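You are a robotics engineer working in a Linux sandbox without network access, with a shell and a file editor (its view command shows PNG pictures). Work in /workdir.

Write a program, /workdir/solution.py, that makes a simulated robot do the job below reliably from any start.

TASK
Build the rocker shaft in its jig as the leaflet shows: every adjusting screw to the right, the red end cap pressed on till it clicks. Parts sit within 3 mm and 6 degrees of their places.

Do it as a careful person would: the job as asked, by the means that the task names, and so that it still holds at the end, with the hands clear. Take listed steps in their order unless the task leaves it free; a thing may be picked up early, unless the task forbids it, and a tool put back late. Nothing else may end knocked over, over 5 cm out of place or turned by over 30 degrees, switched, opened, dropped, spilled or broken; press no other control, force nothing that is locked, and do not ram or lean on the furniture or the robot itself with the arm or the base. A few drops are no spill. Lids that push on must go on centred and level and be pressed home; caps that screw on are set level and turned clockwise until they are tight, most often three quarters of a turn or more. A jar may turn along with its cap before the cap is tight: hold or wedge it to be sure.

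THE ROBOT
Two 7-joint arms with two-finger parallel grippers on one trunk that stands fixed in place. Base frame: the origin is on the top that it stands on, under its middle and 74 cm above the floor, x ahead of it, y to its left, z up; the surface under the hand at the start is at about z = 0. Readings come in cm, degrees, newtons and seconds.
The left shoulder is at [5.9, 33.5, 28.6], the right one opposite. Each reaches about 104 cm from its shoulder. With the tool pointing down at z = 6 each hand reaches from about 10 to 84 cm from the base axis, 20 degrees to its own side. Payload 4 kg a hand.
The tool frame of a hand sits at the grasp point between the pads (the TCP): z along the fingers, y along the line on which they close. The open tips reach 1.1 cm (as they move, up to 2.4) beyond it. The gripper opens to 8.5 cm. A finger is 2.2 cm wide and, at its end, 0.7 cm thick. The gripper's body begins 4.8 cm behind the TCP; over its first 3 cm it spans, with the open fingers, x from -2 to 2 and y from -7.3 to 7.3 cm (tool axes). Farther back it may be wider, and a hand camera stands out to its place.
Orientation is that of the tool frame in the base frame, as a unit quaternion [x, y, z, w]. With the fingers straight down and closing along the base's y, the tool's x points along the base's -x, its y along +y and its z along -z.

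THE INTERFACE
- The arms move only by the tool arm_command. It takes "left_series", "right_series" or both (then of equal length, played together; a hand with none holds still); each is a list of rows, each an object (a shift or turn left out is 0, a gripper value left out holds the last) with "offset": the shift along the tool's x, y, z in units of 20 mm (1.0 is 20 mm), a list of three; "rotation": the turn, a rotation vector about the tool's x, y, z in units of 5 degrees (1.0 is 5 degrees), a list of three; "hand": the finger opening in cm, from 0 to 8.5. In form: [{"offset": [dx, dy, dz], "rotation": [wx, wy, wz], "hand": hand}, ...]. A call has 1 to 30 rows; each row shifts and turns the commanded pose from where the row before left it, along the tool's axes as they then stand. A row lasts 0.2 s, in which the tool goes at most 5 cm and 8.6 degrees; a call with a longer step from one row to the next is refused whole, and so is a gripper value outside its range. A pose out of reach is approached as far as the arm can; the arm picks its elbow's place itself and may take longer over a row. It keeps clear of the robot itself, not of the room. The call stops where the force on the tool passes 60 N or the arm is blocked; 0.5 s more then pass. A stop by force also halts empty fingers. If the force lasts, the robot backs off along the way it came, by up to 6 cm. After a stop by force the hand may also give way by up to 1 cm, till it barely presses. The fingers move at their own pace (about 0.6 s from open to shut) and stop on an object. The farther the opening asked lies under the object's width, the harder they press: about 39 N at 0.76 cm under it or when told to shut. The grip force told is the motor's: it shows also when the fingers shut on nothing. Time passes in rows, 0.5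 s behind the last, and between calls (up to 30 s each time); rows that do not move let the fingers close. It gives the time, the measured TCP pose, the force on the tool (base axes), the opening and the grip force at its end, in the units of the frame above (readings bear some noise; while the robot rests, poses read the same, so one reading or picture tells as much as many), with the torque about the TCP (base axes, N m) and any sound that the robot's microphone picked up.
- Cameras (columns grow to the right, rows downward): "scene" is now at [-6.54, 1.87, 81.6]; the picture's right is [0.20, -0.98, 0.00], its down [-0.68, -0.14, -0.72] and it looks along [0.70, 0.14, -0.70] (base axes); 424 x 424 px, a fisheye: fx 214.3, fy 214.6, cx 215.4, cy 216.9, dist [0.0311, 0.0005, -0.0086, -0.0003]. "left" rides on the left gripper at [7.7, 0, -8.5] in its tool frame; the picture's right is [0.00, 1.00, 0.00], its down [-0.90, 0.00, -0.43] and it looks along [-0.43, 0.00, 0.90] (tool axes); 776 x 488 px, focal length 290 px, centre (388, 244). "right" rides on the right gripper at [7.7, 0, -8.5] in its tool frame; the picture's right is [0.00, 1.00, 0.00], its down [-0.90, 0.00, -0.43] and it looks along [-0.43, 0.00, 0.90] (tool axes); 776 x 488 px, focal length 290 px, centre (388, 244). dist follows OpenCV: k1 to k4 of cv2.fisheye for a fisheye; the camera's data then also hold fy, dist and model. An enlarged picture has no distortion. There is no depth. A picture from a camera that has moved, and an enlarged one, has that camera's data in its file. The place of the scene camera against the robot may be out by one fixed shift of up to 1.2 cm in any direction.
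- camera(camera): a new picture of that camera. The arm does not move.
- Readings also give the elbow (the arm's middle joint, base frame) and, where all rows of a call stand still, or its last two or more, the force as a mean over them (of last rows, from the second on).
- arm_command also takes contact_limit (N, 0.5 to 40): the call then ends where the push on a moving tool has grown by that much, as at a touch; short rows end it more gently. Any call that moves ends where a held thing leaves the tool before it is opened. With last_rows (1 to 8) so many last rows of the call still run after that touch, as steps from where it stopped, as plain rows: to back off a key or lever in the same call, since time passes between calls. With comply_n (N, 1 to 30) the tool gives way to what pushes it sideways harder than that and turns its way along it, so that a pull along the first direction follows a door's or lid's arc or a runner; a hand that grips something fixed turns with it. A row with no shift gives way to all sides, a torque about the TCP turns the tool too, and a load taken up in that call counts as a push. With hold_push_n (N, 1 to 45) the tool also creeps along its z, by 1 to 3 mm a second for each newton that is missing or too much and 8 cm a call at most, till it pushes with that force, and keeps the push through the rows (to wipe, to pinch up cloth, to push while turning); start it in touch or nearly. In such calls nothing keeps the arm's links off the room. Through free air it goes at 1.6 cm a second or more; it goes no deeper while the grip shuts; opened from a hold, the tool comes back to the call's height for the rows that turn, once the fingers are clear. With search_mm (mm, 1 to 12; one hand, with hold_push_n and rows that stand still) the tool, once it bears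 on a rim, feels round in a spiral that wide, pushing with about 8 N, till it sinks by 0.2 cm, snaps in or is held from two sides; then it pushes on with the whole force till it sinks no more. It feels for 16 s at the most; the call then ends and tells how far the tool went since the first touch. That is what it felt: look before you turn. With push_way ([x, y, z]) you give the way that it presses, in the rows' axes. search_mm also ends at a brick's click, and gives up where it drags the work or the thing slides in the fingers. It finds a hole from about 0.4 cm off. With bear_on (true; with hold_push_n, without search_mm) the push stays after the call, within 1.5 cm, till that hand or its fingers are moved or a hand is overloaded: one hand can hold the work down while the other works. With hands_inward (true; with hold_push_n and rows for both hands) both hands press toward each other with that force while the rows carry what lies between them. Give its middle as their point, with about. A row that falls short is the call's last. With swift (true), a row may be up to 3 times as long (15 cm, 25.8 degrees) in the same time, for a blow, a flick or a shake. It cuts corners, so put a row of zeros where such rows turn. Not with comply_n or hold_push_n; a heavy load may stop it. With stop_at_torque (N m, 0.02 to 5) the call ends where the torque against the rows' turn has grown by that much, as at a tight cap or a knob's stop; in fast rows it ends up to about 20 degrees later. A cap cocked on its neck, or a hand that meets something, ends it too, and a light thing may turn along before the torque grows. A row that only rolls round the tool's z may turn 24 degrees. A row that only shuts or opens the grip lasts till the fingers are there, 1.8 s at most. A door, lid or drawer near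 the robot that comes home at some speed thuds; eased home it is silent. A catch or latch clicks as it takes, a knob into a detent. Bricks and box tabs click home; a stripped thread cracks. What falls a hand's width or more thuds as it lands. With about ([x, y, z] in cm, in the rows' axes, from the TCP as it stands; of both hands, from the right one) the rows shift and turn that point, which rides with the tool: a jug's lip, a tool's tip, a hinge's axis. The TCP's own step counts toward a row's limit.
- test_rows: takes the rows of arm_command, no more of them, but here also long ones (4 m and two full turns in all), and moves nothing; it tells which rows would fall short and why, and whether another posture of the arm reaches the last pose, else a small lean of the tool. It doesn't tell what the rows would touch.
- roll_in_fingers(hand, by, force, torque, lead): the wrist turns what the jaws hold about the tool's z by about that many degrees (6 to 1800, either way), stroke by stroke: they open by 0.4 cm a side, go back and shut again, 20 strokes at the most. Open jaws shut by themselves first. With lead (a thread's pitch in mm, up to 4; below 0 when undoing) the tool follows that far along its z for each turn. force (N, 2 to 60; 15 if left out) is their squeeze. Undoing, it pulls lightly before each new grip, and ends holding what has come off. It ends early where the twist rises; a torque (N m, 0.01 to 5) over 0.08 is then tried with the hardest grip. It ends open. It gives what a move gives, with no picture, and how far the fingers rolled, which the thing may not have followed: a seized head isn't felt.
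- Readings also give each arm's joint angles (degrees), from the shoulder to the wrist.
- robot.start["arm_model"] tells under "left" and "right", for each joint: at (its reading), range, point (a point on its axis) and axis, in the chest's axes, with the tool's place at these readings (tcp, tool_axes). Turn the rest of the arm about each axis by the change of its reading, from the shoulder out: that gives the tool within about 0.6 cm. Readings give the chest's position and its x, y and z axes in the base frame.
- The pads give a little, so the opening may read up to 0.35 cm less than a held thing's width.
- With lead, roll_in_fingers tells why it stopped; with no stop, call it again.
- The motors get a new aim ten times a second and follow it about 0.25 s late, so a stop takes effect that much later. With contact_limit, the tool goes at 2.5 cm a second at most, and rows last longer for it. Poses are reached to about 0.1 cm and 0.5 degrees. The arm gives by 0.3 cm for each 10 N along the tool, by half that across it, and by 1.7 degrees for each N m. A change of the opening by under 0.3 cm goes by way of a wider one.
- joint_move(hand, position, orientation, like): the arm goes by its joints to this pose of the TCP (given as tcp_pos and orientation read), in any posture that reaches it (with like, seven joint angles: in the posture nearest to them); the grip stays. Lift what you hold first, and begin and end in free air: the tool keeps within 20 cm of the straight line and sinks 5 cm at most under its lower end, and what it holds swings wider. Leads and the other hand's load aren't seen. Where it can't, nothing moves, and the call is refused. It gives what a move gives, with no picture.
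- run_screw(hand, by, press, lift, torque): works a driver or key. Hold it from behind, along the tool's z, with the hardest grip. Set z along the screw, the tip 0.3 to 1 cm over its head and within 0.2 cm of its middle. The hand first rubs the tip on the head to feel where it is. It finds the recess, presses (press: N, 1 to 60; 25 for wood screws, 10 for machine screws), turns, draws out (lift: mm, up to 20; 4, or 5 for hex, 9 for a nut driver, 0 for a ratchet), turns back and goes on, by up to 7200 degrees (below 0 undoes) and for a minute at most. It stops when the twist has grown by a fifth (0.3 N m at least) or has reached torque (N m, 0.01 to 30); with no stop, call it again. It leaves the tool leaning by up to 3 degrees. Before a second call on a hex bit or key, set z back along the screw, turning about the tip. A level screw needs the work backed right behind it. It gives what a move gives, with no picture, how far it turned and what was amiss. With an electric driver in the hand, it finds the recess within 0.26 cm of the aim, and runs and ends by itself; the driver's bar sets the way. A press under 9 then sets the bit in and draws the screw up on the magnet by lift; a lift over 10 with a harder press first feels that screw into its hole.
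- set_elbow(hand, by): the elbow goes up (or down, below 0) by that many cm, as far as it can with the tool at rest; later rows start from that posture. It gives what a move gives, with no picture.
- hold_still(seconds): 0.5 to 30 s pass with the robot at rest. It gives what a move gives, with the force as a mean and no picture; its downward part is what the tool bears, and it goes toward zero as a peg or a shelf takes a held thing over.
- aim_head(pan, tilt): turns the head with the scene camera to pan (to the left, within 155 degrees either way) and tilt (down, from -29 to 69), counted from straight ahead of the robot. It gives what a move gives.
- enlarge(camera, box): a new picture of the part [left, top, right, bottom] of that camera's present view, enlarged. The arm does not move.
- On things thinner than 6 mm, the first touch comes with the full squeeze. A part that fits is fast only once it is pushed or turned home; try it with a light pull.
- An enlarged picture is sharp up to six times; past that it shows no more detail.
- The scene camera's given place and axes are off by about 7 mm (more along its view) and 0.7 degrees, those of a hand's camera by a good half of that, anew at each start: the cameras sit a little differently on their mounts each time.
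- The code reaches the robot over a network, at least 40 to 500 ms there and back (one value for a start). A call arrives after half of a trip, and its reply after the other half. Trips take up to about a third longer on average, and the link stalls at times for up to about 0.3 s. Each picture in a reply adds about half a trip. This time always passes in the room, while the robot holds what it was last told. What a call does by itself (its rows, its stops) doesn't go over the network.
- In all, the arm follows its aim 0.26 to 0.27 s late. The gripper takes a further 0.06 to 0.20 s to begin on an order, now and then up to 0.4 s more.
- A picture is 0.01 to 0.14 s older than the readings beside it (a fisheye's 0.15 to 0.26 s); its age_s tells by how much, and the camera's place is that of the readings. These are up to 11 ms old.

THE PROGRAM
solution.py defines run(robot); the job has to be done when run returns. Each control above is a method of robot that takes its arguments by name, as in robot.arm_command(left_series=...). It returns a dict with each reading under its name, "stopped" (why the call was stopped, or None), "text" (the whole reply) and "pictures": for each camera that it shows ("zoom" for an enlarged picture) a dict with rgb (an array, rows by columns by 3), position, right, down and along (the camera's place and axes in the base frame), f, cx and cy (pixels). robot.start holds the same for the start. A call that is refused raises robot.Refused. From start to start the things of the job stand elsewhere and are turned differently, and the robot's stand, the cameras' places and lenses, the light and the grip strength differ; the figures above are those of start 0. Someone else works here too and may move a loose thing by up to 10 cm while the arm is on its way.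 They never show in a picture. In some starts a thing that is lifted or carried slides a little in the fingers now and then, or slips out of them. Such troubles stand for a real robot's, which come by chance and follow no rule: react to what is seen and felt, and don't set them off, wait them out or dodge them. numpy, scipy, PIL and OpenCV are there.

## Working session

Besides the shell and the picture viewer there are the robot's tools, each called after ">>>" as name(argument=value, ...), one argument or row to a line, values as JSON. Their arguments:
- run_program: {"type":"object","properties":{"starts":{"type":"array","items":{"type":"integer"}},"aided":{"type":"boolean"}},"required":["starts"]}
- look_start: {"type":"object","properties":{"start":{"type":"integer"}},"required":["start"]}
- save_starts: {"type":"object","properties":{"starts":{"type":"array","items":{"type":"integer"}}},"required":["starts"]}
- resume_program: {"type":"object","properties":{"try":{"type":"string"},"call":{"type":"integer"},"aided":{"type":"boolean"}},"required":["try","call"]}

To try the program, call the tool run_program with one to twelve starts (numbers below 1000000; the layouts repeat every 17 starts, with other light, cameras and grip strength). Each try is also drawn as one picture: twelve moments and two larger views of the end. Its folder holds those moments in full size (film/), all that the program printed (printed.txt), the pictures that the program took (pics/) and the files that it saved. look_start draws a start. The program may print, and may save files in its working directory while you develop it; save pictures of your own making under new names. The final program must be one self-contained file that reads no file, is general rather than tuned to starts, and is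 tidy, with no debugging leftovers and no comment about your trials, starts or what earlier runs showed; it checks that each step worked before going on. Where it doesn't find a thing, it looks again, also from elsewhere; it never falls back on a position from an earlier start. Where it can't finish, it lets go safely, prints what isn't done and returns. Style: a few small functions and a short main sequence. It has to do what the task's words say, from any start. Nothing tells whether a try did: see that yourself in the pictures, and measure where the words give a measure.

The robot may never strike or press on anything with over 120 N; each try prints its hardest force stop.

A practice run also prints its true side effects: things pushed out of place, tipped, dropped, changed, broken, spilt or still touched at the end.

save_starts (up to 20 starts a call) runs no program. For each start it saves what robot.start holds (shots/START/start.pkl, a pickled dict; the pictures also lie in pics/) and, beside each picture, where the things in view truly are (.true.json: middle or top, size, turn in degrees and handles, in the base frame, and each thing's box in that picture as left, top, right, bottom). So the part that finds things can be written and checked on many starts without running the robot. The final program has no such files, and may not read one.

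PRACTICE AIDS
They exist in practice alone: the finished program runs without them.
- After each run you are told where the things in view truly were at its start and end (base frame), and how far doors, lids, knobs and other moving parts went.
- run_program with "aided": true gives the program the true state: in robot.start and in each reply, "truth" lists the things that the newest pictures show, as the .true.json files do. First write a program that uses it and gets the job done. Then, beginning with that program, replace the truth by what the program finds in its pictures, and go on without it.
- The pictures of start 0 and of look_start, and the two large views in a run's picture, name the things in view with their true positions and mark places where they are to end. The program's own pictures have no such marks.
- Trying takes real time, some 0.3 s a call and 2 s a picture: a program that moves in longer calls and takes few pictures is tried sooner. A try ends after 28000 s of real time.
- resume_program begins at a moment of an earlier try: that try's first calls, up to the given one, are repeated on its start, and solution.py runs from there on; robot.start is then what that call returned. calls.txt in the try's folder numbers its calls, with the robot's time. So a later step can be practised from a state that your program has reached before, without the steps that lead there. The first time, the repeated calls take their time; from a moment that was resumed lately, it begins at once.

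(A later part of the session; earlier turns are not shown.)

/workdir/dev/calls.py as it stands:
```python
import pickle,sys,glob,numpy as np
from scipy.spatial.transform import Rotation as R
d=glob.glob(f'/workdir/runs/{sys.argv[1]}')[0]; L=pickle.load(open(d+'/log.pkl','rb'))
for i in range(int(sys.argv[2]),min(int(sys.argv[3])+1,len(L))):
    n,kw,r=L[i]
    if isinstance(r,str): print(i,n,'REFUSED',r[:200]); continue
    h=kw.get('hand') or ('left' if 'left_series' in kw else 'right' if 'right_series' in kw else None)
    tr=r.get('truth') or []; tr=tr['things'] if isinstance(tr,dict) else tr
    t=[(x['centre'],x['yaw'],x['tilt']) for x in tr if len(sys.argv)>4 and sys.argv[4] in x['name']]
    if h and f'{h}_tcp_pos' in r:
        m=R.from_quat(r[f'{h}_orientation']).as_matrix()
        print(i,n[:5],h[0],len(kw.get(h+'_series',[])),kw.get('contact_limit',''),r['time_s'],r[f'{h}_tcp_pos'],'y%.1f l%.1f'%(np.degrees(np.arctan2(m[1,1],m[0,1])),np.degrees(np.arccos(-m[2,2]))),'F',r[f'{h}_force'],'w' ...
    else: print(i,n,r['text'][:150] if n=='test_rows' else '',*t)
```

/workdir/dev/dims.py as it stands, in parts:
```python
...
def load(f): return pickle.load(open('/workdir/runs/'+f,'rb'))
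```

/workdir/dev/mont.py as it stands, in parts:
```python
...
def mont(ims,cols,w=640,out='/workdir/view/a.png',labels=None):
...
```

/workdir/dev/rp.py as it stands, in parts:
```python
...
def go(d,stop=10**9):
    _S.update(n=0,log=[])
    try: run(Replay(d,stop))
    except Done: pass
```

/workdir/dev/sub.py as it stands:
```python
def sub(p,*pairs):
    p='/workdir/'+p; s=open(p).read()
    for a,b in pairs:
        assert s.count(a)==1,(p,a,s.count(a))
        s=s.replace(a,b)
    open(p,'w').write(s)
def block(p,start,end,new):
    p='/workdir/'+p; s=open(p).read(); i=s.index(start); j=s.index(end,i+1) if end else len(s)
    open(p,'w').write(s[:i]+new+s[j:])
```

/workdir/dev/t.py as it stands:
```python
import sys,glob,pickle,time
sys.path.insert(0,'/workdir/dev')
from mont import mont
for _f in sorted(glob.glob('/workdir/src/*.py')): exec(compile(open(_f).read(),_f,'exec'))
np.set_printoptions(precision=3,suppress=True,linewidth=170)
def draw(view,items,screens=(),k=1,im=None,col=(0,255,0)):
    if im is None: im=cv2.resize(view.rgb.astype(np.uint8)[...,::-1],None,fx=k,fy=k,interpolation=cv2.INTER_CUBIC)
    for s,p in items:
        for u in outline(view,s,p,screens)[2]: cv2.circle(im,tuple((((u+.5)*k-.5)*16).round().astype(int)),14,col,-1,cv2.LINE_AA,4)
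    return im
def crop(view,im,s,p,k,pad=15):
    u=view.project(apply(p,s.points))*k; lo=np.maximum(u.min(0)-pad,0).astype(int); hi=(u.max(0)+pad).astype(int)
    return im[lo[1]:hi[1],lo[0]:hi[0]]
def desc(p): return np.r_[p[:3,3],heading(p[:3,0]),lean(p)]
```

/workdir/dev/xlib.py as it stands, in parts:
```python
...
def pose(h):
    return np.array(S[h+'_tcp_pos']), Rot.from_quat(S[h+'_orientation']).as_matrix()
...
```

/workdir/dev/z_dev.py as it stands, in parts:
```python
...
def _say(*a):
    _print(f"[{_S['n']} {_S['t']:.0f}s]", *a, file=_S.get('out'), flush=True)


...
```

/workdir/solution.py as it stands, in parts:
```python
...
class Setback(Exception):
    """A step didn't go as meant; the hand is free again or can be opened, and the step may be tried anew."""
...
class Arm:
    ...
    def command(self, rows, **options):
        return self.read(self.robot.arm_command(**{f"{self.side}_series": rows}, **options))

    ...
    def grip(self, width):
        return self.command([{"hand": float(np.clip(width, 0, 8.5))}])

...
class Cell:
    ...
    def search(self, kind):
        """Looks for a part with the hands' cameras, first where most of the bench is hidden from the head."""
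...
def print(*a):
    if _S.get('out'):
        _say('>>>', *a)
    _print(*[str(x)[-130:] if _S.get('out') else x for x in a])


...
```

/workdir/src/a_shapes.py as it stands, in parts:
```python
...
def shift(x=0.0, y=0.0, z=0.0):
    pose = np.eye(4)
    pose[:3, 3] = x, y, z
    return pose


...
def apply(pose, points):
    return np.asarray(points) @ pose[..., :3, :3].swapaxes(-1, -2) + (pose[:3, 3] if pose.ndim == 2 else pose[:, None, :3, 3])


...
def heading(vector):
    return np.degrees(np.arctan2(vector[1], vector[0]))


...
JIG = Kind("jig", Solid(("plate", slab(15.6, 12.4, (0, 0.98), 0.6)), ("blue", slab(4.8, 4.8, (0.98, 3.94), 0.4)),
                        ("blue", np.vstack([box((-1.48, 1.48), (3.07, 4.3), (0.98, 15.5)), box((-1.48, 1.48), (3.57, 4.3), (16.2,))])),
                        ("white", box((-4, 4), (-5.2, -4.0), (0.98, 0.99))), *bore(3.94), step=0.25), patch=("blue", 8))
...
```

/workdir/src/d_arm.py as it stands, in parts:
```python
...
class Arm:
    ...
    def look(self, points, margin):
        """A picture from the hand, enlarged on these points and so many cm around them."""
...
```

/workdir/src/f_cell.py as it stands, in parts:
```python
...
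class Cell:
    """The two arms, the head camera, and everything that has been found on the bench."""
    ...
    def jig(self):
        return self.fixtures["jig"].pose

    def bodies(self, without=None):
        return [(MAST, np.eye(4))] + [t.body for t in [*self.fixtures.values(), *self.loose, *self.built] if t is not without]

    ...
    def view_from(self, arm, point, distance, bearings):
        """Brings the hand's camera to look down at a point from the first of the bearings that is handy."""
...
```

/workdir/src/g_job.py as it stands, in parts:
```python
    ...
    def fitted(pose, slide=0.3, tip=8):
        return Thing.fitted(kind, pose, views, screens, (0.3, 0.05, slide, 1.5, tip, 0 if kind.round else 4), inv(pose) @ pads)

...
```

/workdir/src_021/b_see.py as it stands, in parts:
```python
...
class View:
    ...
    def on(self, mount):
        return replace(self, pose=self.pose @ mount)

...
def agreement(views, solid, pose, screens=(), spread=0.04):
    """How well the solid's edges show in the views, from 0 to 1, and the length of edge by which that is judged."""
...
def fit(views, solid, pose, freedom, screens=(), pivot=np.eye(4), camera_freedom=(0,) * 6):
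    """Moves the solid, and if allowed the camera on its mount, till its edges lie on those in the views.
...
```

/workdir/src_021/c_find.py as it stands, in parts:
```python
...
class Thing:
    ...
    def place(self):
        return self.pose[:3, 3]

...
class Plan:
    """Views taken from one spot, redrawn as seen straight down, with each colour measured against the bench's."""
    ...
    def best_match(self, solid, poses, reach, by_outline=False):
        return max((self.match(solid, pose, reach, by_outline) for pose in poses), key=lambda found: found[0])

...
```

```bash
cd /workdir && grep -h -A3 "heard: snap" runs/022*/dev.txt | cut -c1-170; python3 dev/calls.py 022_start67 300 314 cap | cut -c1-200; grep -h -B4 -A3 "has moved" runs/022_start7[23]/dev.txt | cut -c1-190
```

```text
[310 578s] arm_command STOP stopped in row 19 (right hand): the force on the tool changed by as much as was asked; the commanded pose now  ['heard: snap']
[311 580s] press_home right click True (0.2)
[313 580s] on_shaft YES end cap [ 26.05 -10.58  18.55 -45.12   0.25] c0.62 TRUE [26.2, -10.6, 18.5] -72.0 0 dz 0.05 dyaw -0.0 each [0.63, 0.61] (0.1)
[318 594s] on_shaft YES inlet rocker [ 26.04 -10.56   5.55 -45.09   0.16] c0.64 TRUE [25.7, -10.3, 5.5] -45.0 0 dz 0.05 dyaw 0.0 each [0.53, 0.39] (0.9)
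--
[367 717s] arm_command STOP stopped in row 16 (right hand): the force on the tool changed by as much as was asked; the commanded pose now  ['heard: snap']
[368 719s] press_home right click True (0.1)
[370 719s] on_shaft YES end cap [ 26.21 -17.63  18.66 -45.2    0.06] c0.60 TRUE [26.2, -17.7, 18.5] -174.0 0 dz 0.16 dyaw 0.0 each [0.63, 0.58] (0.1)
[375 736s] on_shaft YES inlet rocker [ 26.23 -17.67   5.52 -46.49   0.22] c0.63 TRUE [25.8, -17.4, 5.5] -46.0 0 dz 0.02 dyaw -1.3 each [0.53, 0.4] (0.8)
--
[344 550s] arm_command STOP stopped in row 16 (right hand): the force on the tool changed by as much as was asked; the commanded pose now  ['heard: snap']
[345 552s] press_home right click True (0.1)
[347 552s] on_shaft YES end cap [ 33.26 -17.68  18.53 -45.28   0.25] c0.66 TRUE [33.2, -17.7, 18.5] -119.0 0 dz 0.03 dyaw -0.0 each [0.65, 0.67] (0.1)
[353 565s] on_shaft YES inlet rocker [ 33.24 -17.63   5.57 -45.73   0.2 ] c0.64 TRUE [32.8, -17.4, 5.5] -45.0 0 dz 0.07 dyaw -0.5 each [0.54, 0.39] (0.9)
300 arm_c r 9 9 560.7 [26.03, -10.69, 20.59] y-59.9 l0.4 F [-0.3, 1.1, -0.1] w 2.6 20.3  ([26.2, -10.6, 18.7], -72.0, 0)
301 arm_c r 1 12 561.7 [26.04, -10.7, 20.49] y-59.9 l0.5 F [-1.3, -0.6, 3.2] w 2.6 21.2  ([26.2, -10.6, 18.6], -72.0, 0)
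302 arm_c r 4  564.1 [26.03, -10.7, 20.5] y-59.9 l0.4 F [0.8, -0.4, -0.7] w 3.2 0.0  ([26.2, -10.6, 18.6], -72.0, 0)
303 arm_c r 3  565.5 [25.94, -10.69, 26.46] y-59.9 l0.5 F [0.1, -0.6, -1.0] w 3.2 0.0  ([26.2, -10.6, 18.6], -72.0, 0)
304 enlarge  ([26.2, -10.6, 18.6], -72.0, 0)
305 enlarge  ([26.2, -10.6, 18.6], -72.0, 0)
306 arm_c r 1  568.0 [25.93, -10.72, 26.54] y-59.9 l0.4 F [-0.4, 0.1, -0.3] w 0.0 16.5  ([26.2, -10.6, 18.6], -72.0, 0)
307 joint r 0  570.4 [26.06, -10.58, 32.56] y-90.1 l0.2 F [-0.3, -0.3, 0.6] w 0.0 15.8  ([26.2, -10.6, 18.6], -72.0, 0)
308 arm_c r 7  572.6 [25.94, -10.55, 22.37] y-90.0 l0.0 F [0.0, -0.4, -0.3] w 0.0 16.1  ([26.2, -10.6, 18.6], -72.0, 0)
309 arm_c r 1  573.7 [26.07, -10.54, 22.51] y-90.0 l0.1 F [0.2, 0.2, -0.8] w 0.0 16.3  ([26.2, -10.6, 18.6], -72.0, 0)
310 arm_c r 21 28 578.2 [26.05, -10.51, 21.6] y-90.0 l0.4 F [-0.9, 0.1, 2.1] w 0.0 10.7 stopped in row 19 (right hand): the force on the t ([26.2, -10.6, 18.5], -72.0, 0)
311 arm_c r 5  579.9 [25.81, -10.62, 32.28] y-90.0 l0.4 F [-0.5, 0.3, 0.1] w 0.0 16.6  ([26.2, -10.6, 18.5], -72.0, 0)
312 enlarge  ([26.2, -10.6, 18.5], -72.0, 0)
313 enlarge  ([26.2, -10.6, 18.5], -72.0, 0)
314 enlarge  ([26.2, -10.6, 18.5], -72.0, 0)
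[200 399s] on_shaft YES spacer [ 26.24 -17.61  11.14 -45.2    0.14] c0.60 TRUE [26.2, -17.7, 11.0] -153.0 0 dz 0.14 dyaw -0.0 each [0.64, 0.56] (0.5)
[200 399s] choose_job r cost 2.1 lean 0>0 w2.55 z9 q[ 92  32   0  99   0  49 115] (0.3)
[208 424s] examine inlet rocker [ 3.77 12.78  0.8  27.78  0.  ] c0.51 TRUE [3.3, 12.4, 0.8] 28.0 0 (0.8)
[208 424s] choose_job r cost 2.1 lean 0>0 w2.55 z9 q[ 91  32  -3  99   2  49 113] (0.1)
[211 428s] >>> Setback: the inlet rocker has moved.
[222 443s] survey ['jig', 'wall', 'leaflet', 'bin', 'shaft holder', 'washer holder'] inl[ 6 21  1] exh[ 32 -50   1] ped[ -6 -11   1] end[ 45 -28   1] was[ 43 -19   2] (5.2)
[222 443s] choose_job r cost 8.7 lean 20>20 w1.33 z6 q[ 91  47 -35  85  48  69  54] SETDOWN1 to [ 21.   5.   1. -30.   0.] (1.8)
[229 469s] examine inlet rocker [ 6.21 21.15  0.8  14.54  0.  ] c0.54 TRUE [5.6, 20.9, 0.8] 14.0 0 (0.8)
--
[89 160s] on_shaft YES washer [ 33.2  -17.64   4.55 -45.28   0.13] c0.67 TRUE [33.2, -17.7, 4.5] -22.0 0 dz 0.05 dyaw 0.0 each [0.67, 0.67] (0.8)
[89 160s] choose_job l cost 7.6 lean 33>33 w7.6 z5 q[ 70  36   5 111 -69  32 -65] (0.7)
[95 174s] examine inlet rocker [ 11.67 -25.45   0.8  -30.58   0.  ] c0.61 TRUE [11.2, -25.2, 0.8] -30.0 0 (0.8)
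[95 174s] choose_job l cost 7.8 lean 33>33 w7.6 z5 q[ 69  36   3 111 -68  31 -66] (0.2)
[98 177s] >>> Setback: the inlet rocker has moved.
[108 188s] survey ['jig', 'wall', 'leaflet', 'bin', 'shaft holder', 'washer holder'] inl[8 7 1] inl[ 16 -20   1] exh[ 51 -34   1] ped[ 29 -31   1] exh[ 51 -54   1] ped[ -4 -11   1] end[ 44 -
[108 188s] choose_job l cost 0.6 lean 0>0 w2.55 z6 q[ 79  41   0  82   0  57 -32] (0.5)
[112 201s] examine inlet rocker [ 16.47 -19.97   0.8  -45.98   0.  ] c0.48 TRUE [16.1, -19.7, 0.8] -46.0 0 (1.6)
```

View /workdir/runs/022_start67/film.png

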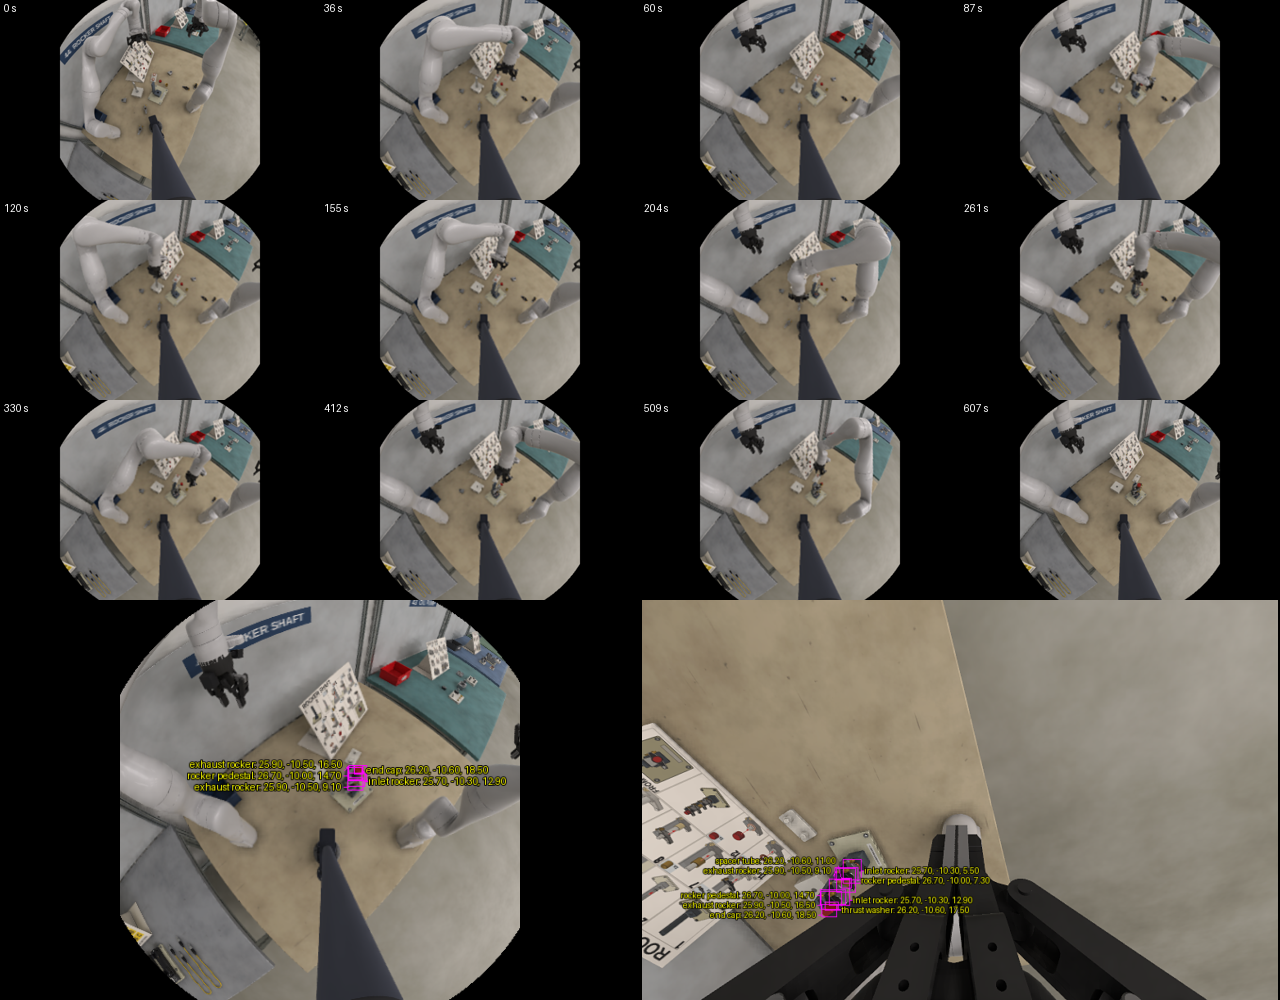

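```bash
cd /workdir && cp solution.py /tmp/sol_022.py && python3 - <<'EOF'
import pickle,glob,re
for d in sorted(glob.glob('/workdir/runs/01[789]_*')+glob.glob('/workdir/runs/02*_*')):
    try: L=pickle.load(open(d+'/log.pkl','rb'))
    except Exception: continue
    for i,(n,kw,r) in enumerate(L):
        if not isinstance(r,str) and 'left the tool' in (r.get('stopped') or ''):
            h='left' if 'left_series' in kw else 'right'
            print(d[-11:],i,re.search(r'row \d+',r['stopped'])[0],'of',len(kw[h+'_series']),'tcp',r[h+'_tcp_pos'],'w',r[h+'_width'],'thud' in r['text'])
EOF
grep -h -A1 "slipped out" runs/0{19,20,21}*/dev.txt | grep survey | grep -o "[a-z]*\[[ 0-9-]*\]/[0-9]*"; grep -h SETDOWN runs/0{19,20,21,22}*/dev.txt | cut -c1-150
```

```text
/017_start0 378 row 2 of 19 tcp [12.23, -22.75, 6.23] w 0.02 False
017_start17 225 row 8 of 16 tcp [25.56, 14.28, 9.62] w 0.0 False
017_start17 258 row 10 of 16 tcp [26.32, 13.46, 15.37] w 0.0 False
017_start17 291 row 9 of 16 tcp [26.42, 14.14, 13.53] w 0.0 False
/018_start0 207 row 15 of 16 tcp [29.05, 7.44, 22.66] w 0.0 True
018_start35 130 row 8 of 24 tcp [27.65, 10.56, 7.52] w 0.0 False
018_start35 212 row 15 of 29 tcp [25.2, -19.29, 7.56] w 0.01 False
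018_start35 353 row 2 of 23 tcp [23.53, -36.09, 6.12] w 0.0 False
018_start36 102 row 20 of 20 tcp [30.76, 3.97, 22.4] w 0.02 True
018_start36 189 row 9 of 22 tcp [46.31, 16.05, 7.6] w 0.0 False
018_start36 383 row 6 of 6 tcp [18.95, -11.64, 6.32] w 0.0 False
018_start36 710 row 4 of 4 tcp [18.82, -12.11, 5.13] w 0.7 False
019_start17 167 row 1 of 17 tcp [51.75, 20.97, 5.79] w 0.0 False
019_start36 205 row 2 of 21 tcp [37.36, 39.64, 6.42] w 0.0 False
020_start57 178 row 12 of 16 tcp [26.76, 7.24, 21.36] w 0.0 False
020_start57 284 row 11 of 21 tcp [32.25, -18.84, 5.89] w 0.01 False
020_start57 354 row 13 of 13 tcp [31.64, -4.16, 22.59] w 0.0 True
020_start60 253 row 10 of 23 tcp [26.9, -18.08, 6.06] w 0.01 False
021_start63 155 row 11 of 15 tcp [26.83, -5.12, 17.31] w 0.0 False
[208 419s] choose_job l cost 7.9 lean 20>20 w3.8 z9 q[ 88  51 -32  74  22  82 -15] SETDOWN1 to [ 22. -29.   1.  73.   0.] (1.1)
[217 431s] choose_job l cost 10.9 lean 20>20 w3.8 z9 q[ 88  51 -32  74  22  82 -15] SETDOWN1 to [ 22. -29.   1.  73.   0.] (1.1)
[224 441s] choose_job l cost 13.9 lean 20>20 w3.8 z9 q[ 88  51 -32  74  22  82 -15] SETDOWN1 to [ 22. -29.   1.  73.   0.] (1.1)
[230 462s] choose_job l cost 13.8 lean 20>20 w3.8 z9 q[ 88  51 -32  74  22  82 -14] SETDOWN1 to [ 22. -29.   1.  73.   0.] (0.2)
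[222 443s] choose_job r cost 8.7 lean 20>20 w1.33 z6 q[ 91  47 -35  85  48  69  54] SETDOWN1 to [ 21.   5.   1. -30.   0.] (1.8)
[229 469s] choose_job r cost 8.7 lean 20>20 w1.33 z6 q[ 91  47 -34  85  48  69  54] SETDOWN1 to [ 21.   5.   1. -30.   0.] (0.3)
[225 375s] choose_job l cost 7.8 lean 20>20 w3.8 z9 q[ 88  51 -32  75  22  81 -15] SETDOWN1 to [ 22. -29.   1.  73.   0.] (1.1)
[233 396s] choose_job l cost 7.7 lean 20>20 w3.8 z9 q[ 88  51 -32  74  22  82 -14] SETDOWN1 to [ 22. -29.   1.  73.   0.] (0.3)
```

```bash
cd /workdir && cat > dev/z_drop.py <<'EOF'


# ================================================================ practice only: lets parts fall on purpose to exercise the recovery
_drop_rng = np.random.default_rng()
_plain_go = Arm.go


def _go(arm, *poses, pace=4.0):
    if _sys._getframe(1).f_code.co_name == 'carry' and len(poses) == 6 and _drop_rng.random() < _DROP:
        rows = arm.rows(poses, pace)[:30]
        k = int(len(rows) * _drop_rng.random() ** 0.6)
        rows[k]['hand'] = float(min(8.5, arm.width + 1.0))
        arm.command(rows[:k + 2])
        arm.grip(0)
        _say('DROPPED at', arm.pose[:3, 3], k, len(rows))
        raise Setback('dropped')
    return _plain_go(arm, *poses, pace=pace)


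Arm.go = _go
EOF
cat > mk.sh <<'EOF'
#!/bin/sh
cd /workdir; cat src/*.py > solution.py
[ "$1" = final ] || cat dev/z_dev.py >> solution.py
[ "$1" = drop ] && { echo "_DROP = $2" >> solution.py; cat dev/z_drop.py >> solution.py; }
python3 -m py_compile solution.py && wc -l solution.py
EOF
./mk.sh final
```

```text
1523 solution.py
```

```bash
cd /workdir && ./mk.sh drop 0.4
```

```text
1667 solution.py
```

>>> run_program(
  starts=[69,70,74,84],
  aided=true,
)

```text
start 69: the program ran to its end; ended at 659 s after 373 calls; force stops 0; side effects: none; picture: runs/023_start69/film.png
truly, at the start (base frame, cm): rocker shaft middle [43.7, 11.2, 9.1], turned -85.0 degrees; thrust washer middle [41.2, -24.9, 1.8], turned -77.0 degrees; inlet rocker middle [17.5, 27.5, 0.8], turned 70.0 degrees; rocker pedestal middle [31.5, 32.3, 1.0], turned -161.0 degrees; exhaust rocker middle [21.9, -27.1, 0.8], turned 83.0 degrees; spacer tube middle [19.2, -4.8, 1.1], turned -69.0 degrees; inlet rocker middle [31.9, 15.4, 0.8], turned 140.0 degrees; rocker pedestal middle [34.3, -34.6, 1.0], turned -84.0 degrees; exhaust rocker middle [22.9, -36.5, 0.8], turned 43.0 degrees; thrust washer middle [42.4, -30.4, 1.8], turned -77.0 degrees; end cap middle [45.0, -13.2, 0.7], turned -107.0 degrees; shaft holder middle [43.7, 11.2, 1.5], turned -85.0 degrees; washer holder middle [41.8, -27.6, 1.1], turned -77.0 degrees; leaflet middle [61.7, -26.7, 13.3], turned -99.0 degrees
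truly, at the end (base frame, cm): rocker shaft middle [31.0, -6.0, 10.1], turned -90.0 degrees; thrust washer middle [31.0, -6.0, 4.5], turned -87.0 degrees; inlet rocker middle [31.0, -5.5, 12.9], turned -91.0 degrees; rocker pedestal middle [31.8, -6.0, 14.7], turned -90.0 degrees; exhaust rocker middle [30.9, -5.7, 9.1], turned -90.0 degrees; spacer tube middle [31.0, -6.0, 11.0], turned -80.0 degrees; inlet rocker middle [30.9, -5.5, 5.5], turned -90.0 degrees; rocker pedestal middle [31.8, -6.0, 7.3], turned -90.0 degrees; exhaust rocker middle [31.0, -5.7, 16.5], turned -90.0 degrees; thrust washer middle [31.0, -6.0, 17.5], turned -68.0 degrees; end cap middle [31.0, -6.0, 18.5], turned -107.0 degrees
Setback: the exhaust rocker slipped out.
Setback: the spacer slipped out.
Setback: the washer slipped out.
The rocker shaft is built.

start 70: the program ran to its end; ended at 186 s after 85 calls; force stops 0; side effects: none; picture: runs/023_start70/film.png
truly, at the start (base frame, cm): rocker shaft middle [40.5, 16.7, 9.1], turned -105.0 degrees; thrust washer middle [38.2, -10.3, 1.8], turned -61.0 degrees; inlet rocker middle [37.7, 39.7, 0.8], turned -175.0 degrees; rocker pedestal middle [53.1, 20.3, 1.0], turned 28.0 degrees; exhaust rocker middle [3.2, -10.2, 0.8], turned -150.0 degrees; spacer tube middle [29.9, -8.6, 1.1], turned 60.0 degrees; inlet rocker middle [34.9, 27.6, 0.8], turned -168.0 degrees; rocker pedestal middle [40.0, -22.7, 1.0], turned 118.0 degrees; exhaust rocker middle [11.2, -18.7, 0.8], turned -23.0 degrees; thrust washer middle [40.9, -15.2, 1.8], turned -61.0 degrees; end cap middle [29.4, -14.8, 0.7], turned 165.0 degrees; washer holder middle [39.6, -12.8, 1.1], turned -61.0 degrees; shaft holder middle [40.5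, 16.7, 1.5], turned -105.0 degrees; blue bench bin middle [69.0, 51.0, 3.8], turned -87.0 degrees; leaflet middle [61.7, -28.3, 13.3], turned -100.0 degrees
truly, at the end (base frame, cm): rocker shaft middle [33.3, -2.5, 3.4], turned -149.0 degrees; thrust washer middle [38.2, -10.3, 1.8], turned -61.0 degrees; inlet rocker middle [37.7, 39.7, 0.8], turned -175.0 degrees; rocker pedestal middle [53.1, 20.3, 1.0], turned 28.0 degrees; exhaust rocker middle [3.2, -10.2, 0.8], turned -150.0 degrees; spacer tube middle [28.9, -8.9, 1.1], turned 42.0 degrees; inlet rocker middle [34.9, 27.6, 0.8], turned -168.0 degrees; rocker pedestal middle [40.0, -22.7, 1.0], turned 118.0 degrees; exhaust rocker middle [11.2, -18.7, 0.8], turned -23.0 degrees; thrust washer middle [40.9, -15.2, 1.8], turned -61.0 degrees; end cap middle [29.4, -14.8, 0.7], turned 165.0 degrees; blue bench bin middle [69.0, 51.0, 3.8], turned -87.0 degrees
Setback: the shaft doesn't sit in its place.
core._exceptions._ArrayMemoryError: Unable to allocate 1.10 TiB for an array with shape (114120, 661629, 4) and data type float32

start 74: the program ran to its end; ended at 1018 s after 353 calls; force stops 0; side effects: none; picture: runs/023_start74/film.png
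truly, at the start (base frame, cm): rocker shaft middle [48.4, 14.5, 9.1], turned -112.0 degrees; thrust washer middle [41.6, -7.3, 1.8], turned -83.0 degrees; inlet rocker middle [7.6, 19.9, 0.8], turned 30.0 degrees; rocker pedestal middle [14.5, 8.6, 1.0], turned 94.0 degrees; exhaust rocker middle [26.0, -26.9, 0.8], turned 85.0 degrees; spacer tube middle [20.5, 20.2, 1.1], turned 26.0 degrees; inlet rocker middle [35.2, 15.2, 0.8], turned 28.0 degrees; rocker pedestal middle [22.8, -18.4, 1.0], turned 68.0 degrees; exhaust rocker middle [33.7, -39.6, 0.8], turned -15.0 degrees; thrust washer middle [42.4, -12.8, 1.8], turned -83.0 degrees; end cap middle [33.3, -16.1, 0.7], turned 136.0 degrees; leaflet middle [61.3, -24.0, 13.3], turned -92.0 degrees; washer holder middle [42.0, -10.1, 1.1], turned -83.0 degrees; shaft holder middle [48.4, 14.5, 1.5], turned -112.0 degrees
truly, at the end (base frame, cm): rocker shaft middle [31.1, -8.3, 3.3], turned 154.0 degrees; thrust washer middle [41.6, -7.3, 1.8], turned -83.0 degrees; inlet rocker middle [7.6, 19.9, 0.8], turned 30.0 degrees; rocker pedestal middle [14.5, 8.6, 1.0], turned 94.0 degrees; exhaust rocker middle [26.0, -26.9, 0.8], turned 85.0 degrees; spacer tube middle [20.5, 20.2, 1.1], turned 26.0 degrees; inlet rocker middle [35.2, 15.2, 0.8], turned 28.0 degrees; rocker pedestal middle [22.8, -18.4, 1.0], turned 68.0 degrees; exhaust rocker middle [33.7, -39.6, 0.8], turned -15.0 degrees; thrust washer middle [42.4, -12.8, 1.8], turned -83.0 degrees; end cap middle [33.3, -16.1, 0.7], turned 136.0 degrees; washer holder middle [42.0, -10.1, 1.1], turned -83.0 degrees; leaflet middle [61.3, -24.0, 13.3], turned -92.0 degrees; shaft holder middle [48.4, 14.5, 1.5], turned -112.0 degrees
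Setback: the shaft slipped out.
Setback: the shaft is no longer where it was seen.
Setback: the shaft is no longer where it was seen.
Setback: the shaft is no longer where it was seen.
Setback: the shaft is no longer where it was seen.
Setback: the shaft lies out of reach.
Setback: the shaft is no longer where it was seen.
Setback: the shaft is no longer where it was seen.
Setback: the shaft is no longer where it was seen.
Setback: the shaft lies out of reach.
core._exceptions._ArrayMemoryError: Unable to allocate 1.25 TiB for an array with shape (819052, 104760, 4) and data type float32

start 84: the program ran to its end; ended at 200 s after 87 calls; force stops 0; side effects: none; picture: runs/023_start84/film.png
truly, at the start (base frame, cm): rocker shaft middle [33.7, 5.6, 9.1], turned -33.0 degrees; thrust washer middle [41.7, -11.2, 1.8], turned -28.0 degrees; inlet rocker middle [1.9, 12.3, 0.8], turned -32.0 degrees; rocker pedestal middle [30.7, 19.5, 1.0], turned 162.0 degrees; exhaust rocker middle [23.9, -36.3, 0.8], turned -130.0 degrees; spacer tube middle [32.2, -20.8, 1.1], turned -55.0 degrees; inlet rocker middle [16.7, 3.2, 0.8], turned -2.0 degrees; rocker pedestal middle [43.9, -29.0, 1.0], turned 22.0 degrees; exhaust rocker middle [22.5, -46.0, 0.8], turned -43.0 degrees; thrust washer middle [46.6, -13.8, 1.8], turned -28.0 degrees; end cap middle [38.1, -16.8, 0.7], turned -57.0 degrees; leaflet middle [65.2, -4.4, 13.3], turned -31.0 degrees; washer holder middle [44.1, -12.5, 1.1], turned -28.0 degrees; shaft holder middle [33.7, 5.6, 1.5], turned -33.0 degrees
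truly, at the end (base frame, cm): rocker shaft middle [33.7, 5.6, 9.1], turned -33.0 degrees; thrust washer middle [41.7, -11.2, 1.8], turned -28.0 degrees; inlet rocker middle [1.9, 12.3, 0.8], turned -32.0 degrees; rocker pedestal middle [30.7, 19.5, 1.0], turned 162.0 degrees; exhaust rocker middle [23.9, -36.3, 0.8], turned -130.0 degrees; spacer tube middle [32.2, -20.8, 1.1], turned -55.0 degrees; inlet rocker middle [16.7, 3.2, 0.8], turned -2.0 degrees; rocker pedestal middle [43.9, -29.0, 1.0], turned 22.0 degrees; exhaust rocker middle [22.5, -46.0, 0.8], turned -43.0 degrees; thrust washer middle [46.6, -13.8, 1.8], turned -28.0 degrees; end cap middle [38.1, -16.8, 0.7], turned -57.0 degrees
Setback: the views of the jig don't agree.
Setback: the views of the jig don't agree.
Setback: the views of the jig don't agree.
Setback: the views of the jig don't agree.
 built in: shaft, washer, inlet rocker, pedestal, exhaust rocker, spacer, inlet rocker, pedestal, exhaust rocker, washer, end cap.
```

```bash
cd /workdir && cut -c1-200 runs/023_start84/dev.txt | head; ls runs/023_start84/pics | head -30 | tr '\n' ' '; cat dev/rp.py; cat dev/mont.py
```

```text
[8 1s] survey ['jig', 'wall', 'leaflet', 'bin', 'shaft holder', 'washer holder'] sha[35  8  9] inl[ 4 14  1] inl[19  5  1] exh[ 25 -34   1] ped[33 23  1] ped[ 46 -27   1] end[ 40 -14   1] was[43 -9  2
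[17 47s] >>> Setback: the views of the jig don't agree.
[27 60s] survey ['jig', 'wall', 'leaflet', 'bin', 'shaft holder', 'washer holder'] sha[35  8  9] inl[ 4 14  1] inl[19  5  1] exh[ 25 -34   1] ped[33 23  1] exh[ 24 -44   1] end[ 40 -14   1] was[43 -9 
[33 60s] survey ['jig', 'wall', 'leaflet', 'bin', 'shaft holder', 'washer holder'] sha[35  8  9] inl[ 4 14  1] inl[19  5  1] exh[ 25 -34   1] ped[33 23  1] ped[ 46 -27   1] exh[ 24 -44   1] end[ 40 -1
[39 97s] >>> Setback: the views of the jig don't agree.
[49 109s] survey ['jig', 'wall', 'leaflet', 'bin', 'shaft holder', 'washer holder'] sha[35  8  9] inl[ 4 14  1] inl[19  5  1] exh[ 25 -34   1] ped[33 23  1] exh[ 24 -44   1] end[ 40 -14   1] ped[ 45 -
[55 109s] survey ['jig', 'wall', 'leaflet', 'bin', 'shaft holder', 'washer holder'] sha[35  8  9] inl[ 4 14  1] inl[19  5  1] exh[ 25 -34   1] ped[33 23  1] ped[ 46 -27   1] exh[ 24 -44   1] end[ 40 -
[61 142s] >>> Setback: the views of the jig don't agree.
[71 155s] survey ['jig', 'wall', 'leaflet', 'bin', 'shaft holder', 'washer holder'] sha[35  8  9] inl[ 4 14  1] inl[19  5  1] exh[ 25 -34   1] ped[33 23  1] ped[ 46 -27   1] exh[ 24 -44   1] end[ 40 -
[77 155s] survey ['jig', 'wall', 'leaflet', 'bin', 'shaft holder', 'washer holder'] sha[35  8  9] inl[ 4 14  1] inl[19  5  1] exh[ 25 -34   1] ped[33 23  1] ped[ 46 -27   1] exh[ 24 -44   1] end[ 40 -
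000_left.json 000_left.png 000_right.json 000_right.png 000_scene.json 000_scene.png 002_scene.json 002_scene.png 003_zoom.json 003_zoom.png 004_zoom.json 004_zoom.png 005_zoom.json 005_zoom.png 006_zoom.json 006_zoom.png 007_zoom.json 007_zoom.png 008_zoom.json 008_zoom.png 016_zoom.json 016_zoom.png 019_zoom.json 019_zoom.png 022_zoom.json 022_zoom.png 028_zoom.json 028_zoom.png 029_zoom.json 029_zoom.png """replay: from rp import *; go('runs/013_start0', stop=call)"""
import t as T
exec(compile(open('/workdir/dev/z_dev.py').read(),'z_dev','exec'),T.__dict__)
from t import *
S=_S=T._S; NAMES=T._NAMES
from PIL import Image
class Done(BaseException): pass
class Replay:
    replay=True
    class Refused(Exception): pass
    def __init__(s,d,stop=10**9):
        s.d=glob.glob(f'/workdir/runs/{d}*')[0]; s.log=pickle.load(open(s.d+'/log.pkl','rb')); s.i=0; s.stop=stop; s.files={k:sorted(glob.glob(f'{s.d}/pics/*_{k}.png')) for k in ('zoom','scene','left','right')}; s.start=s.reply(0)
    def reply(s,i):
        r=s.log[i][2]
        if isinstance(r,str): raise s.Refused(r)
        return {**r,'pictures':{k:{**p,'rgb':np.array(Image.open(s.files[k][sum(k in x[2]['pictures'] for x in s.log[:i] if not isinstance(x[2],str))]).convert('RGB'))} for k,p in r['pictures'].items()}}
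    def __getattr__(s,name):
        def call(**kw):
            s.i+=1
            if s.i>s.stop or s.i>=len(s.log): raise Done()
            if s.log[s.i][0]!=name: print('DIVERGED',s.i,name,s.log[s.i][0]); raise Done()
            return s.reply(s.i)
        return call
def go(d,stop=10**9):
    _S.update(n=0,log=[])
    try: run(Replay(d,stop))
    except Done: pass
import cv2,numpy as np,glob,sys
def mont(ims,cols,w=640,out='/workdir/view/a.png',labels=None):
    h=int(w*ims[0].shape[0]/ims[0].shape[1])
    t=[]
    for i,im in enumerate(ims):
        s=min(w/im.shape[1],h/im.shape[0]); r=cv2.resize(im,None,fx=s,fy=s,interpolation=cv2.INTER_AREA if s<1 else cv2.INTER_CUBIC)[:h,:w]
        c=np.zeros((h,w,3),np.uint8); c[:r.shape[0],:r.shape[1]]=r
        cv2.putText(c,str(labels[i]) if labels else str(i),(4,18),0,.55,(0,255,255),1,cv2.LINE_AA); t.append(c)
    while len(t)%cols: t.append(np.zeros_like(t[0]))
    cv2.imwrite(out,np.vstack([np.hstack(t[i:i+cols]) for i in range(0,len(t),cols)]))
if __name__=='__main__':
    f=[x for a in sys.argv[3:] for x in sorted(glob.glob(a))]
    mont([cv2.imread(x) for x in f],int(sys.argv[1]),int(sys.argv[2]),labels=[x.split('/')[-1][:-4] for x in f])
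```

```bash
cd /workdir/dev && cat > c1.py <<'EOF'
"""calibration replays: agreement values"""
from rp import *
import io,contextlib
def one(d,show=False):
    got=[]
    old=T.agreement
    def ag(views,solid,pose,*a,**k):
        r=old(views,solid,pose,*a,**k)
        if sys._getframe(1).f_code.co_name=='calibrate': got.append((views,pose,r))
        return r
    T.agreement=ag
    with contextlib.redirect_stdout(io.StringIO()):
        try: go(d,stop=int(sys.argv[1]))
        except Exception as e: pass
    T.agreement=old
    print(d,[ (round(float(r[0]),2),[round(float(old([v],JIG.solid,p)[0]),2) for v in vs],desc(p)[[0,1,3]].round(2).tolist()) for vs,p,r in got],flush=True)
    if show: mont([draw(v,[(JIG.solid,p)]) for vs,p,r in got[:2] for v in vs],3,640)
for d in sys.argv[2:]: one(d,len(sys.argv)==3)
EOF
OMP_NUM_THREADS=1 python3 c1.py 40 023_start84
```

```text
Traceback (most recent call last):
  File "/workdir/dev/c1.py", line 18, in <module>
    for d in sys.argv[2:]: one(d,len(sys.argv)==3)
                           ~~~^^^^^^^^^^^^^^^^^^^^
  File "/workdir/dev/c1.py", line 16, in one
    print(d,[ (round(float(r[0]),2),[round(float(old([v],JIG.solid,p)[0]),2) for v in vs],desc(p)[[0,1,3]].round(2).tolist()) for vs,p,r in got],flush=True)
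    ~~~~~^^^^^^^^^^^^^^^^^^^^^^^^^^^^^^^^^^^^^^^^^^^^^^^^^^^^^^^^^^^^^^^^^^^^^^^^^^^^^^^^^^^^^^^^^^^^^^^^^^^^^^^^^^^^^^^^^^^^^^^^^^^^^^^^^^^^^^^^^^^^^^^^^^^
TypeError: print() got an unexpected keyword argument 'flush'
```

View /workdir/view/a.png

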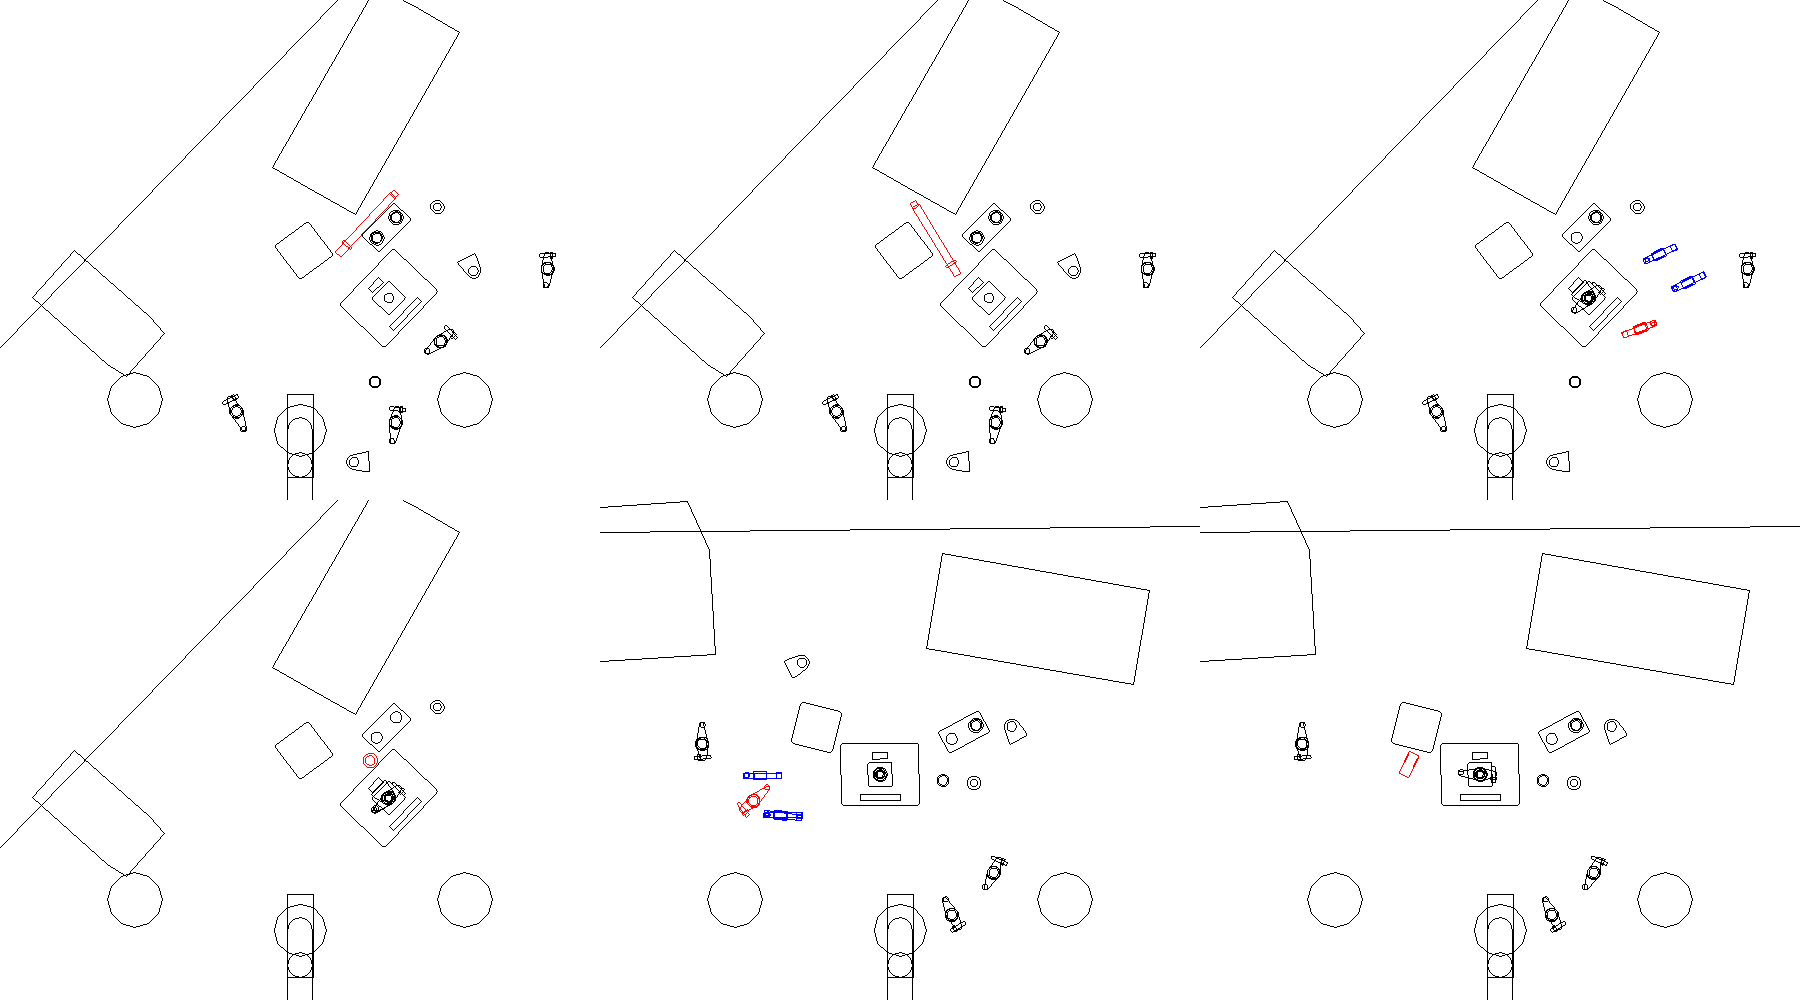

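```bash
cd /workdir/dev && sed -i 's/,flush=True)/)/; s/,3,640)/,3,500)/' c1.py && OMP_NUM_THREADS=1 python3 c1.py 40 023_start84
```

```text
023_start84 [(0.36, [0.47, 0.35, 0.24], [25.85, -10.85, -45.16]), (0.36, [0.47, 0.33, 0.26], [25.81, -10.87, -45.6])]
```

View /workdir/view/a.png

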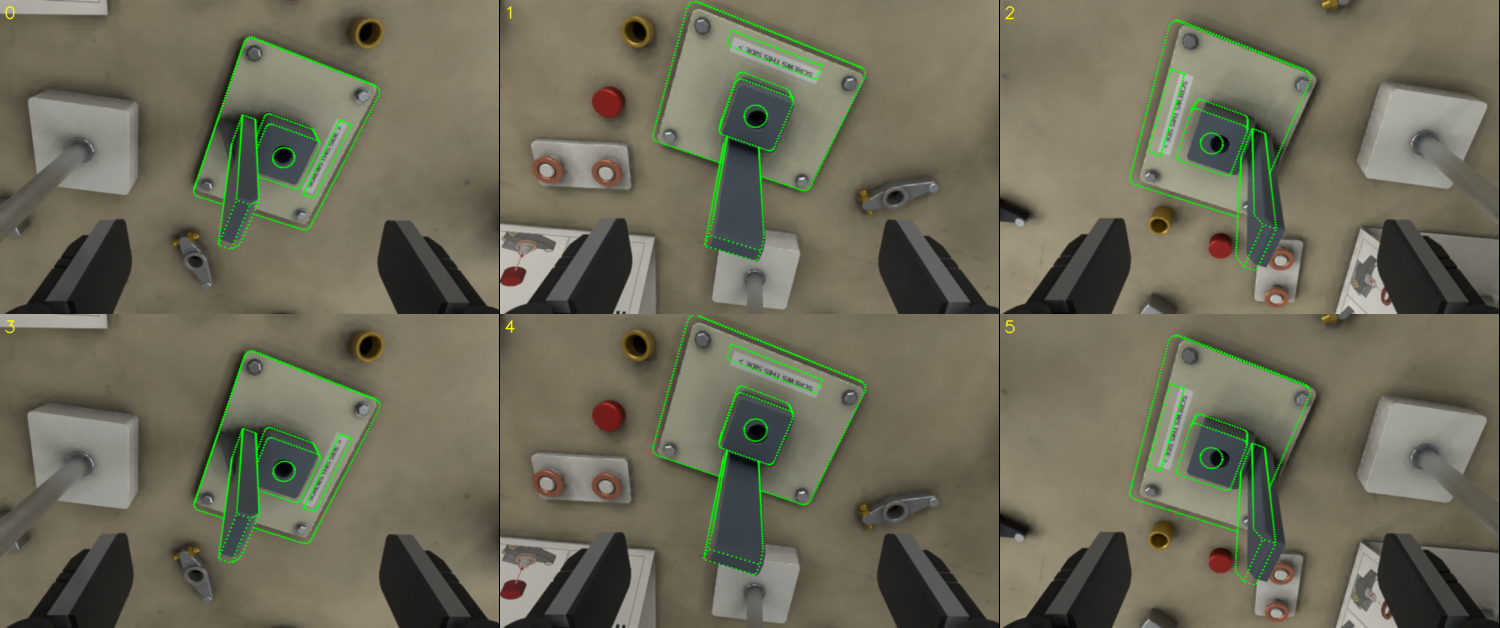

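```bash
cd /workdir/dev && grep -h calibrate ../runs/0{18,19,2?}*/dev.txt | sed 's/.*mount//; s/(.*//' | tr -d '[]' | python3 -c "
import sys,numpy as np; a=np.loadtxt(sys.stdin); print(len(a),a.std(0).round(2),np.abs(a).max(0))"; cat > /tmp/ed.py <<'EOF'
import sys; sys.path.insert(0,'/workdir/dev')
from sub import *
block('src/f_cell.py','    def calibrate(self, arm):','    def align_head','''    def fit_jig(self, views, mount):
        """From a first guess of the camera's correction: how well the views agree, the jig's pose, and the correction."""
        places, middle = [], self.jig[:2, 3]
        for view in views:
            _, pose = Plan([view.on(mount)], middle - 22, middle + 22).best_match(JIG.solid, [self.jig], 6)
            places.append(Thing.fitted(JIG, pose, [view.on(mount)], self.bodies(self.fixtures["jig"])).pose)
        pose = shift(*np.mean([place[:3, 3] - places[0][:3, 3] for place in places], axis=0)) @ places[0]
        mount = mount @ shift(*np.mean([(pose - place)[:3, 3] @ view.pose[:3, :3] for view, place in zip(views, places)], axis=0))
        for _ in range(2):
            pose, more = fit([view.on(mount) for view in views], JIG.solid, pose, (0.5, 0.5, 0, 0, 0, 1), camera_freedom=(0.4,) * 6)
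            mount = mount @ more
        return agreement([view.on(mount) for view in views], JIG.solid, pose)[0], pose, mount

    def calibrate(self, arm):
        """Looks at the jig from several sides, which tells both where it is and how the camera sits on the hand."""
        middle, bearings = apply(self.jig, [0, 0, 4]), heading(self.jig[:3, 0]) + np.array([0, 20, -20, 40, -40])
        views = [arm.look(middle, 13.5) for side in (20, -70, -160) if self.view_from(arm, middle, 31, bearings + side)]
        if len(views) < 2:
            raise Setback("the hand cannot get to see the jig")
        clarity, pose, mount = max((self.fit_jig(views, shift(z=depth)) for depth in range(-2, 3)), key=lambda found: found[0])
        if clarity < 0.42:
            raise Setback("the views of the jig don't agree")
        arm.jig, arm.mount = pose, mount

''')
EOF
python3 /tmp/ed.py; cat > c1.py <<'EOF'
"""calibration replays: agreement values"""
from rp import *
import io,contextlib
def one(d):
    got=[]; old=Cell.fit_jig
    def fj(s,v,m):
        r=old(s,v,m); got.append(r); return r
    Cell.fit_jig=fj
    with contextlib.redirect_stdout(io.StringIO()):
        try: go(d,stop=int(sys.argv[1]))
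        except Exception as e: pass
    Cell.fit_jig=old
    for i in range(0,len(got),5):
        b=max(got[i:i+5],key=lambda r:r[0]); print(d,[round(float(r[0]),2) for r in got[i:i+5]],desc(b[1])[[0,1,3]],b[2][:3,3])
for d in sys.argv[2:]: one(d)
EOF
OMP_NUM_THREADS=1 python3 c1.py 40 023_start84 023_start70 022_start67 022_start72 021_start63
```

```text
58 [0.24 0.2  0.44 0.26 0.17 0.23] [0.66 0.69 1.09 0.68 0.41 0.63]
023_start84 [0.35, 0.41, 0.36, 0.66, 0.38] [ 26.12 -10.62 -45.36] [-0.13  0.23 -0.28]
023_start70 [0.63, 0.63, 0.63, 0.63, 0.3] [ 30.99   4.05 -89.94] [ 0.2   0.02 -0.32]
023_start70 [0.64, 0.64, 0.64, 0.64, 0.64] [ 31.     4.06 -90.19] [ 0.16 -0.1   0.38]
022_start67 [0.63, 0.63, 0.63, 0.63, 0.63] [ 26.05 -10.58 -45.3 ] [ 0.23 -0.03  0.15]
022_start67 [0.63, 0.63, 0.63, 0.63, 0.63] [ 26.02 -10.58 -44.85] [ 0.21 -0.01 -0.6 ]
022_start72 [0.59, 0.59, 0.59, 0.59, 0.59] [ 26.22 -17.65 -45.49] [ 0.29 -0.12  0.34]
022_start72 [0.63, 0.63, 0.63, 0.63, 0.63] [ 26.22 -17.64 -45.21] [ 0.08  0.13 -0.  ]
021_start63 [0.63, 0.63, 0.63, 0.63, 0.63] [ 31.05   4.07 -89.86] [ 0.08 -0.19  0.25]
021_start63 [0.63, 0.63, 0.63, 0.63, 0.63] [ 31.03   4.06 -89.53] [-0.08  0.69  0.68]
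```

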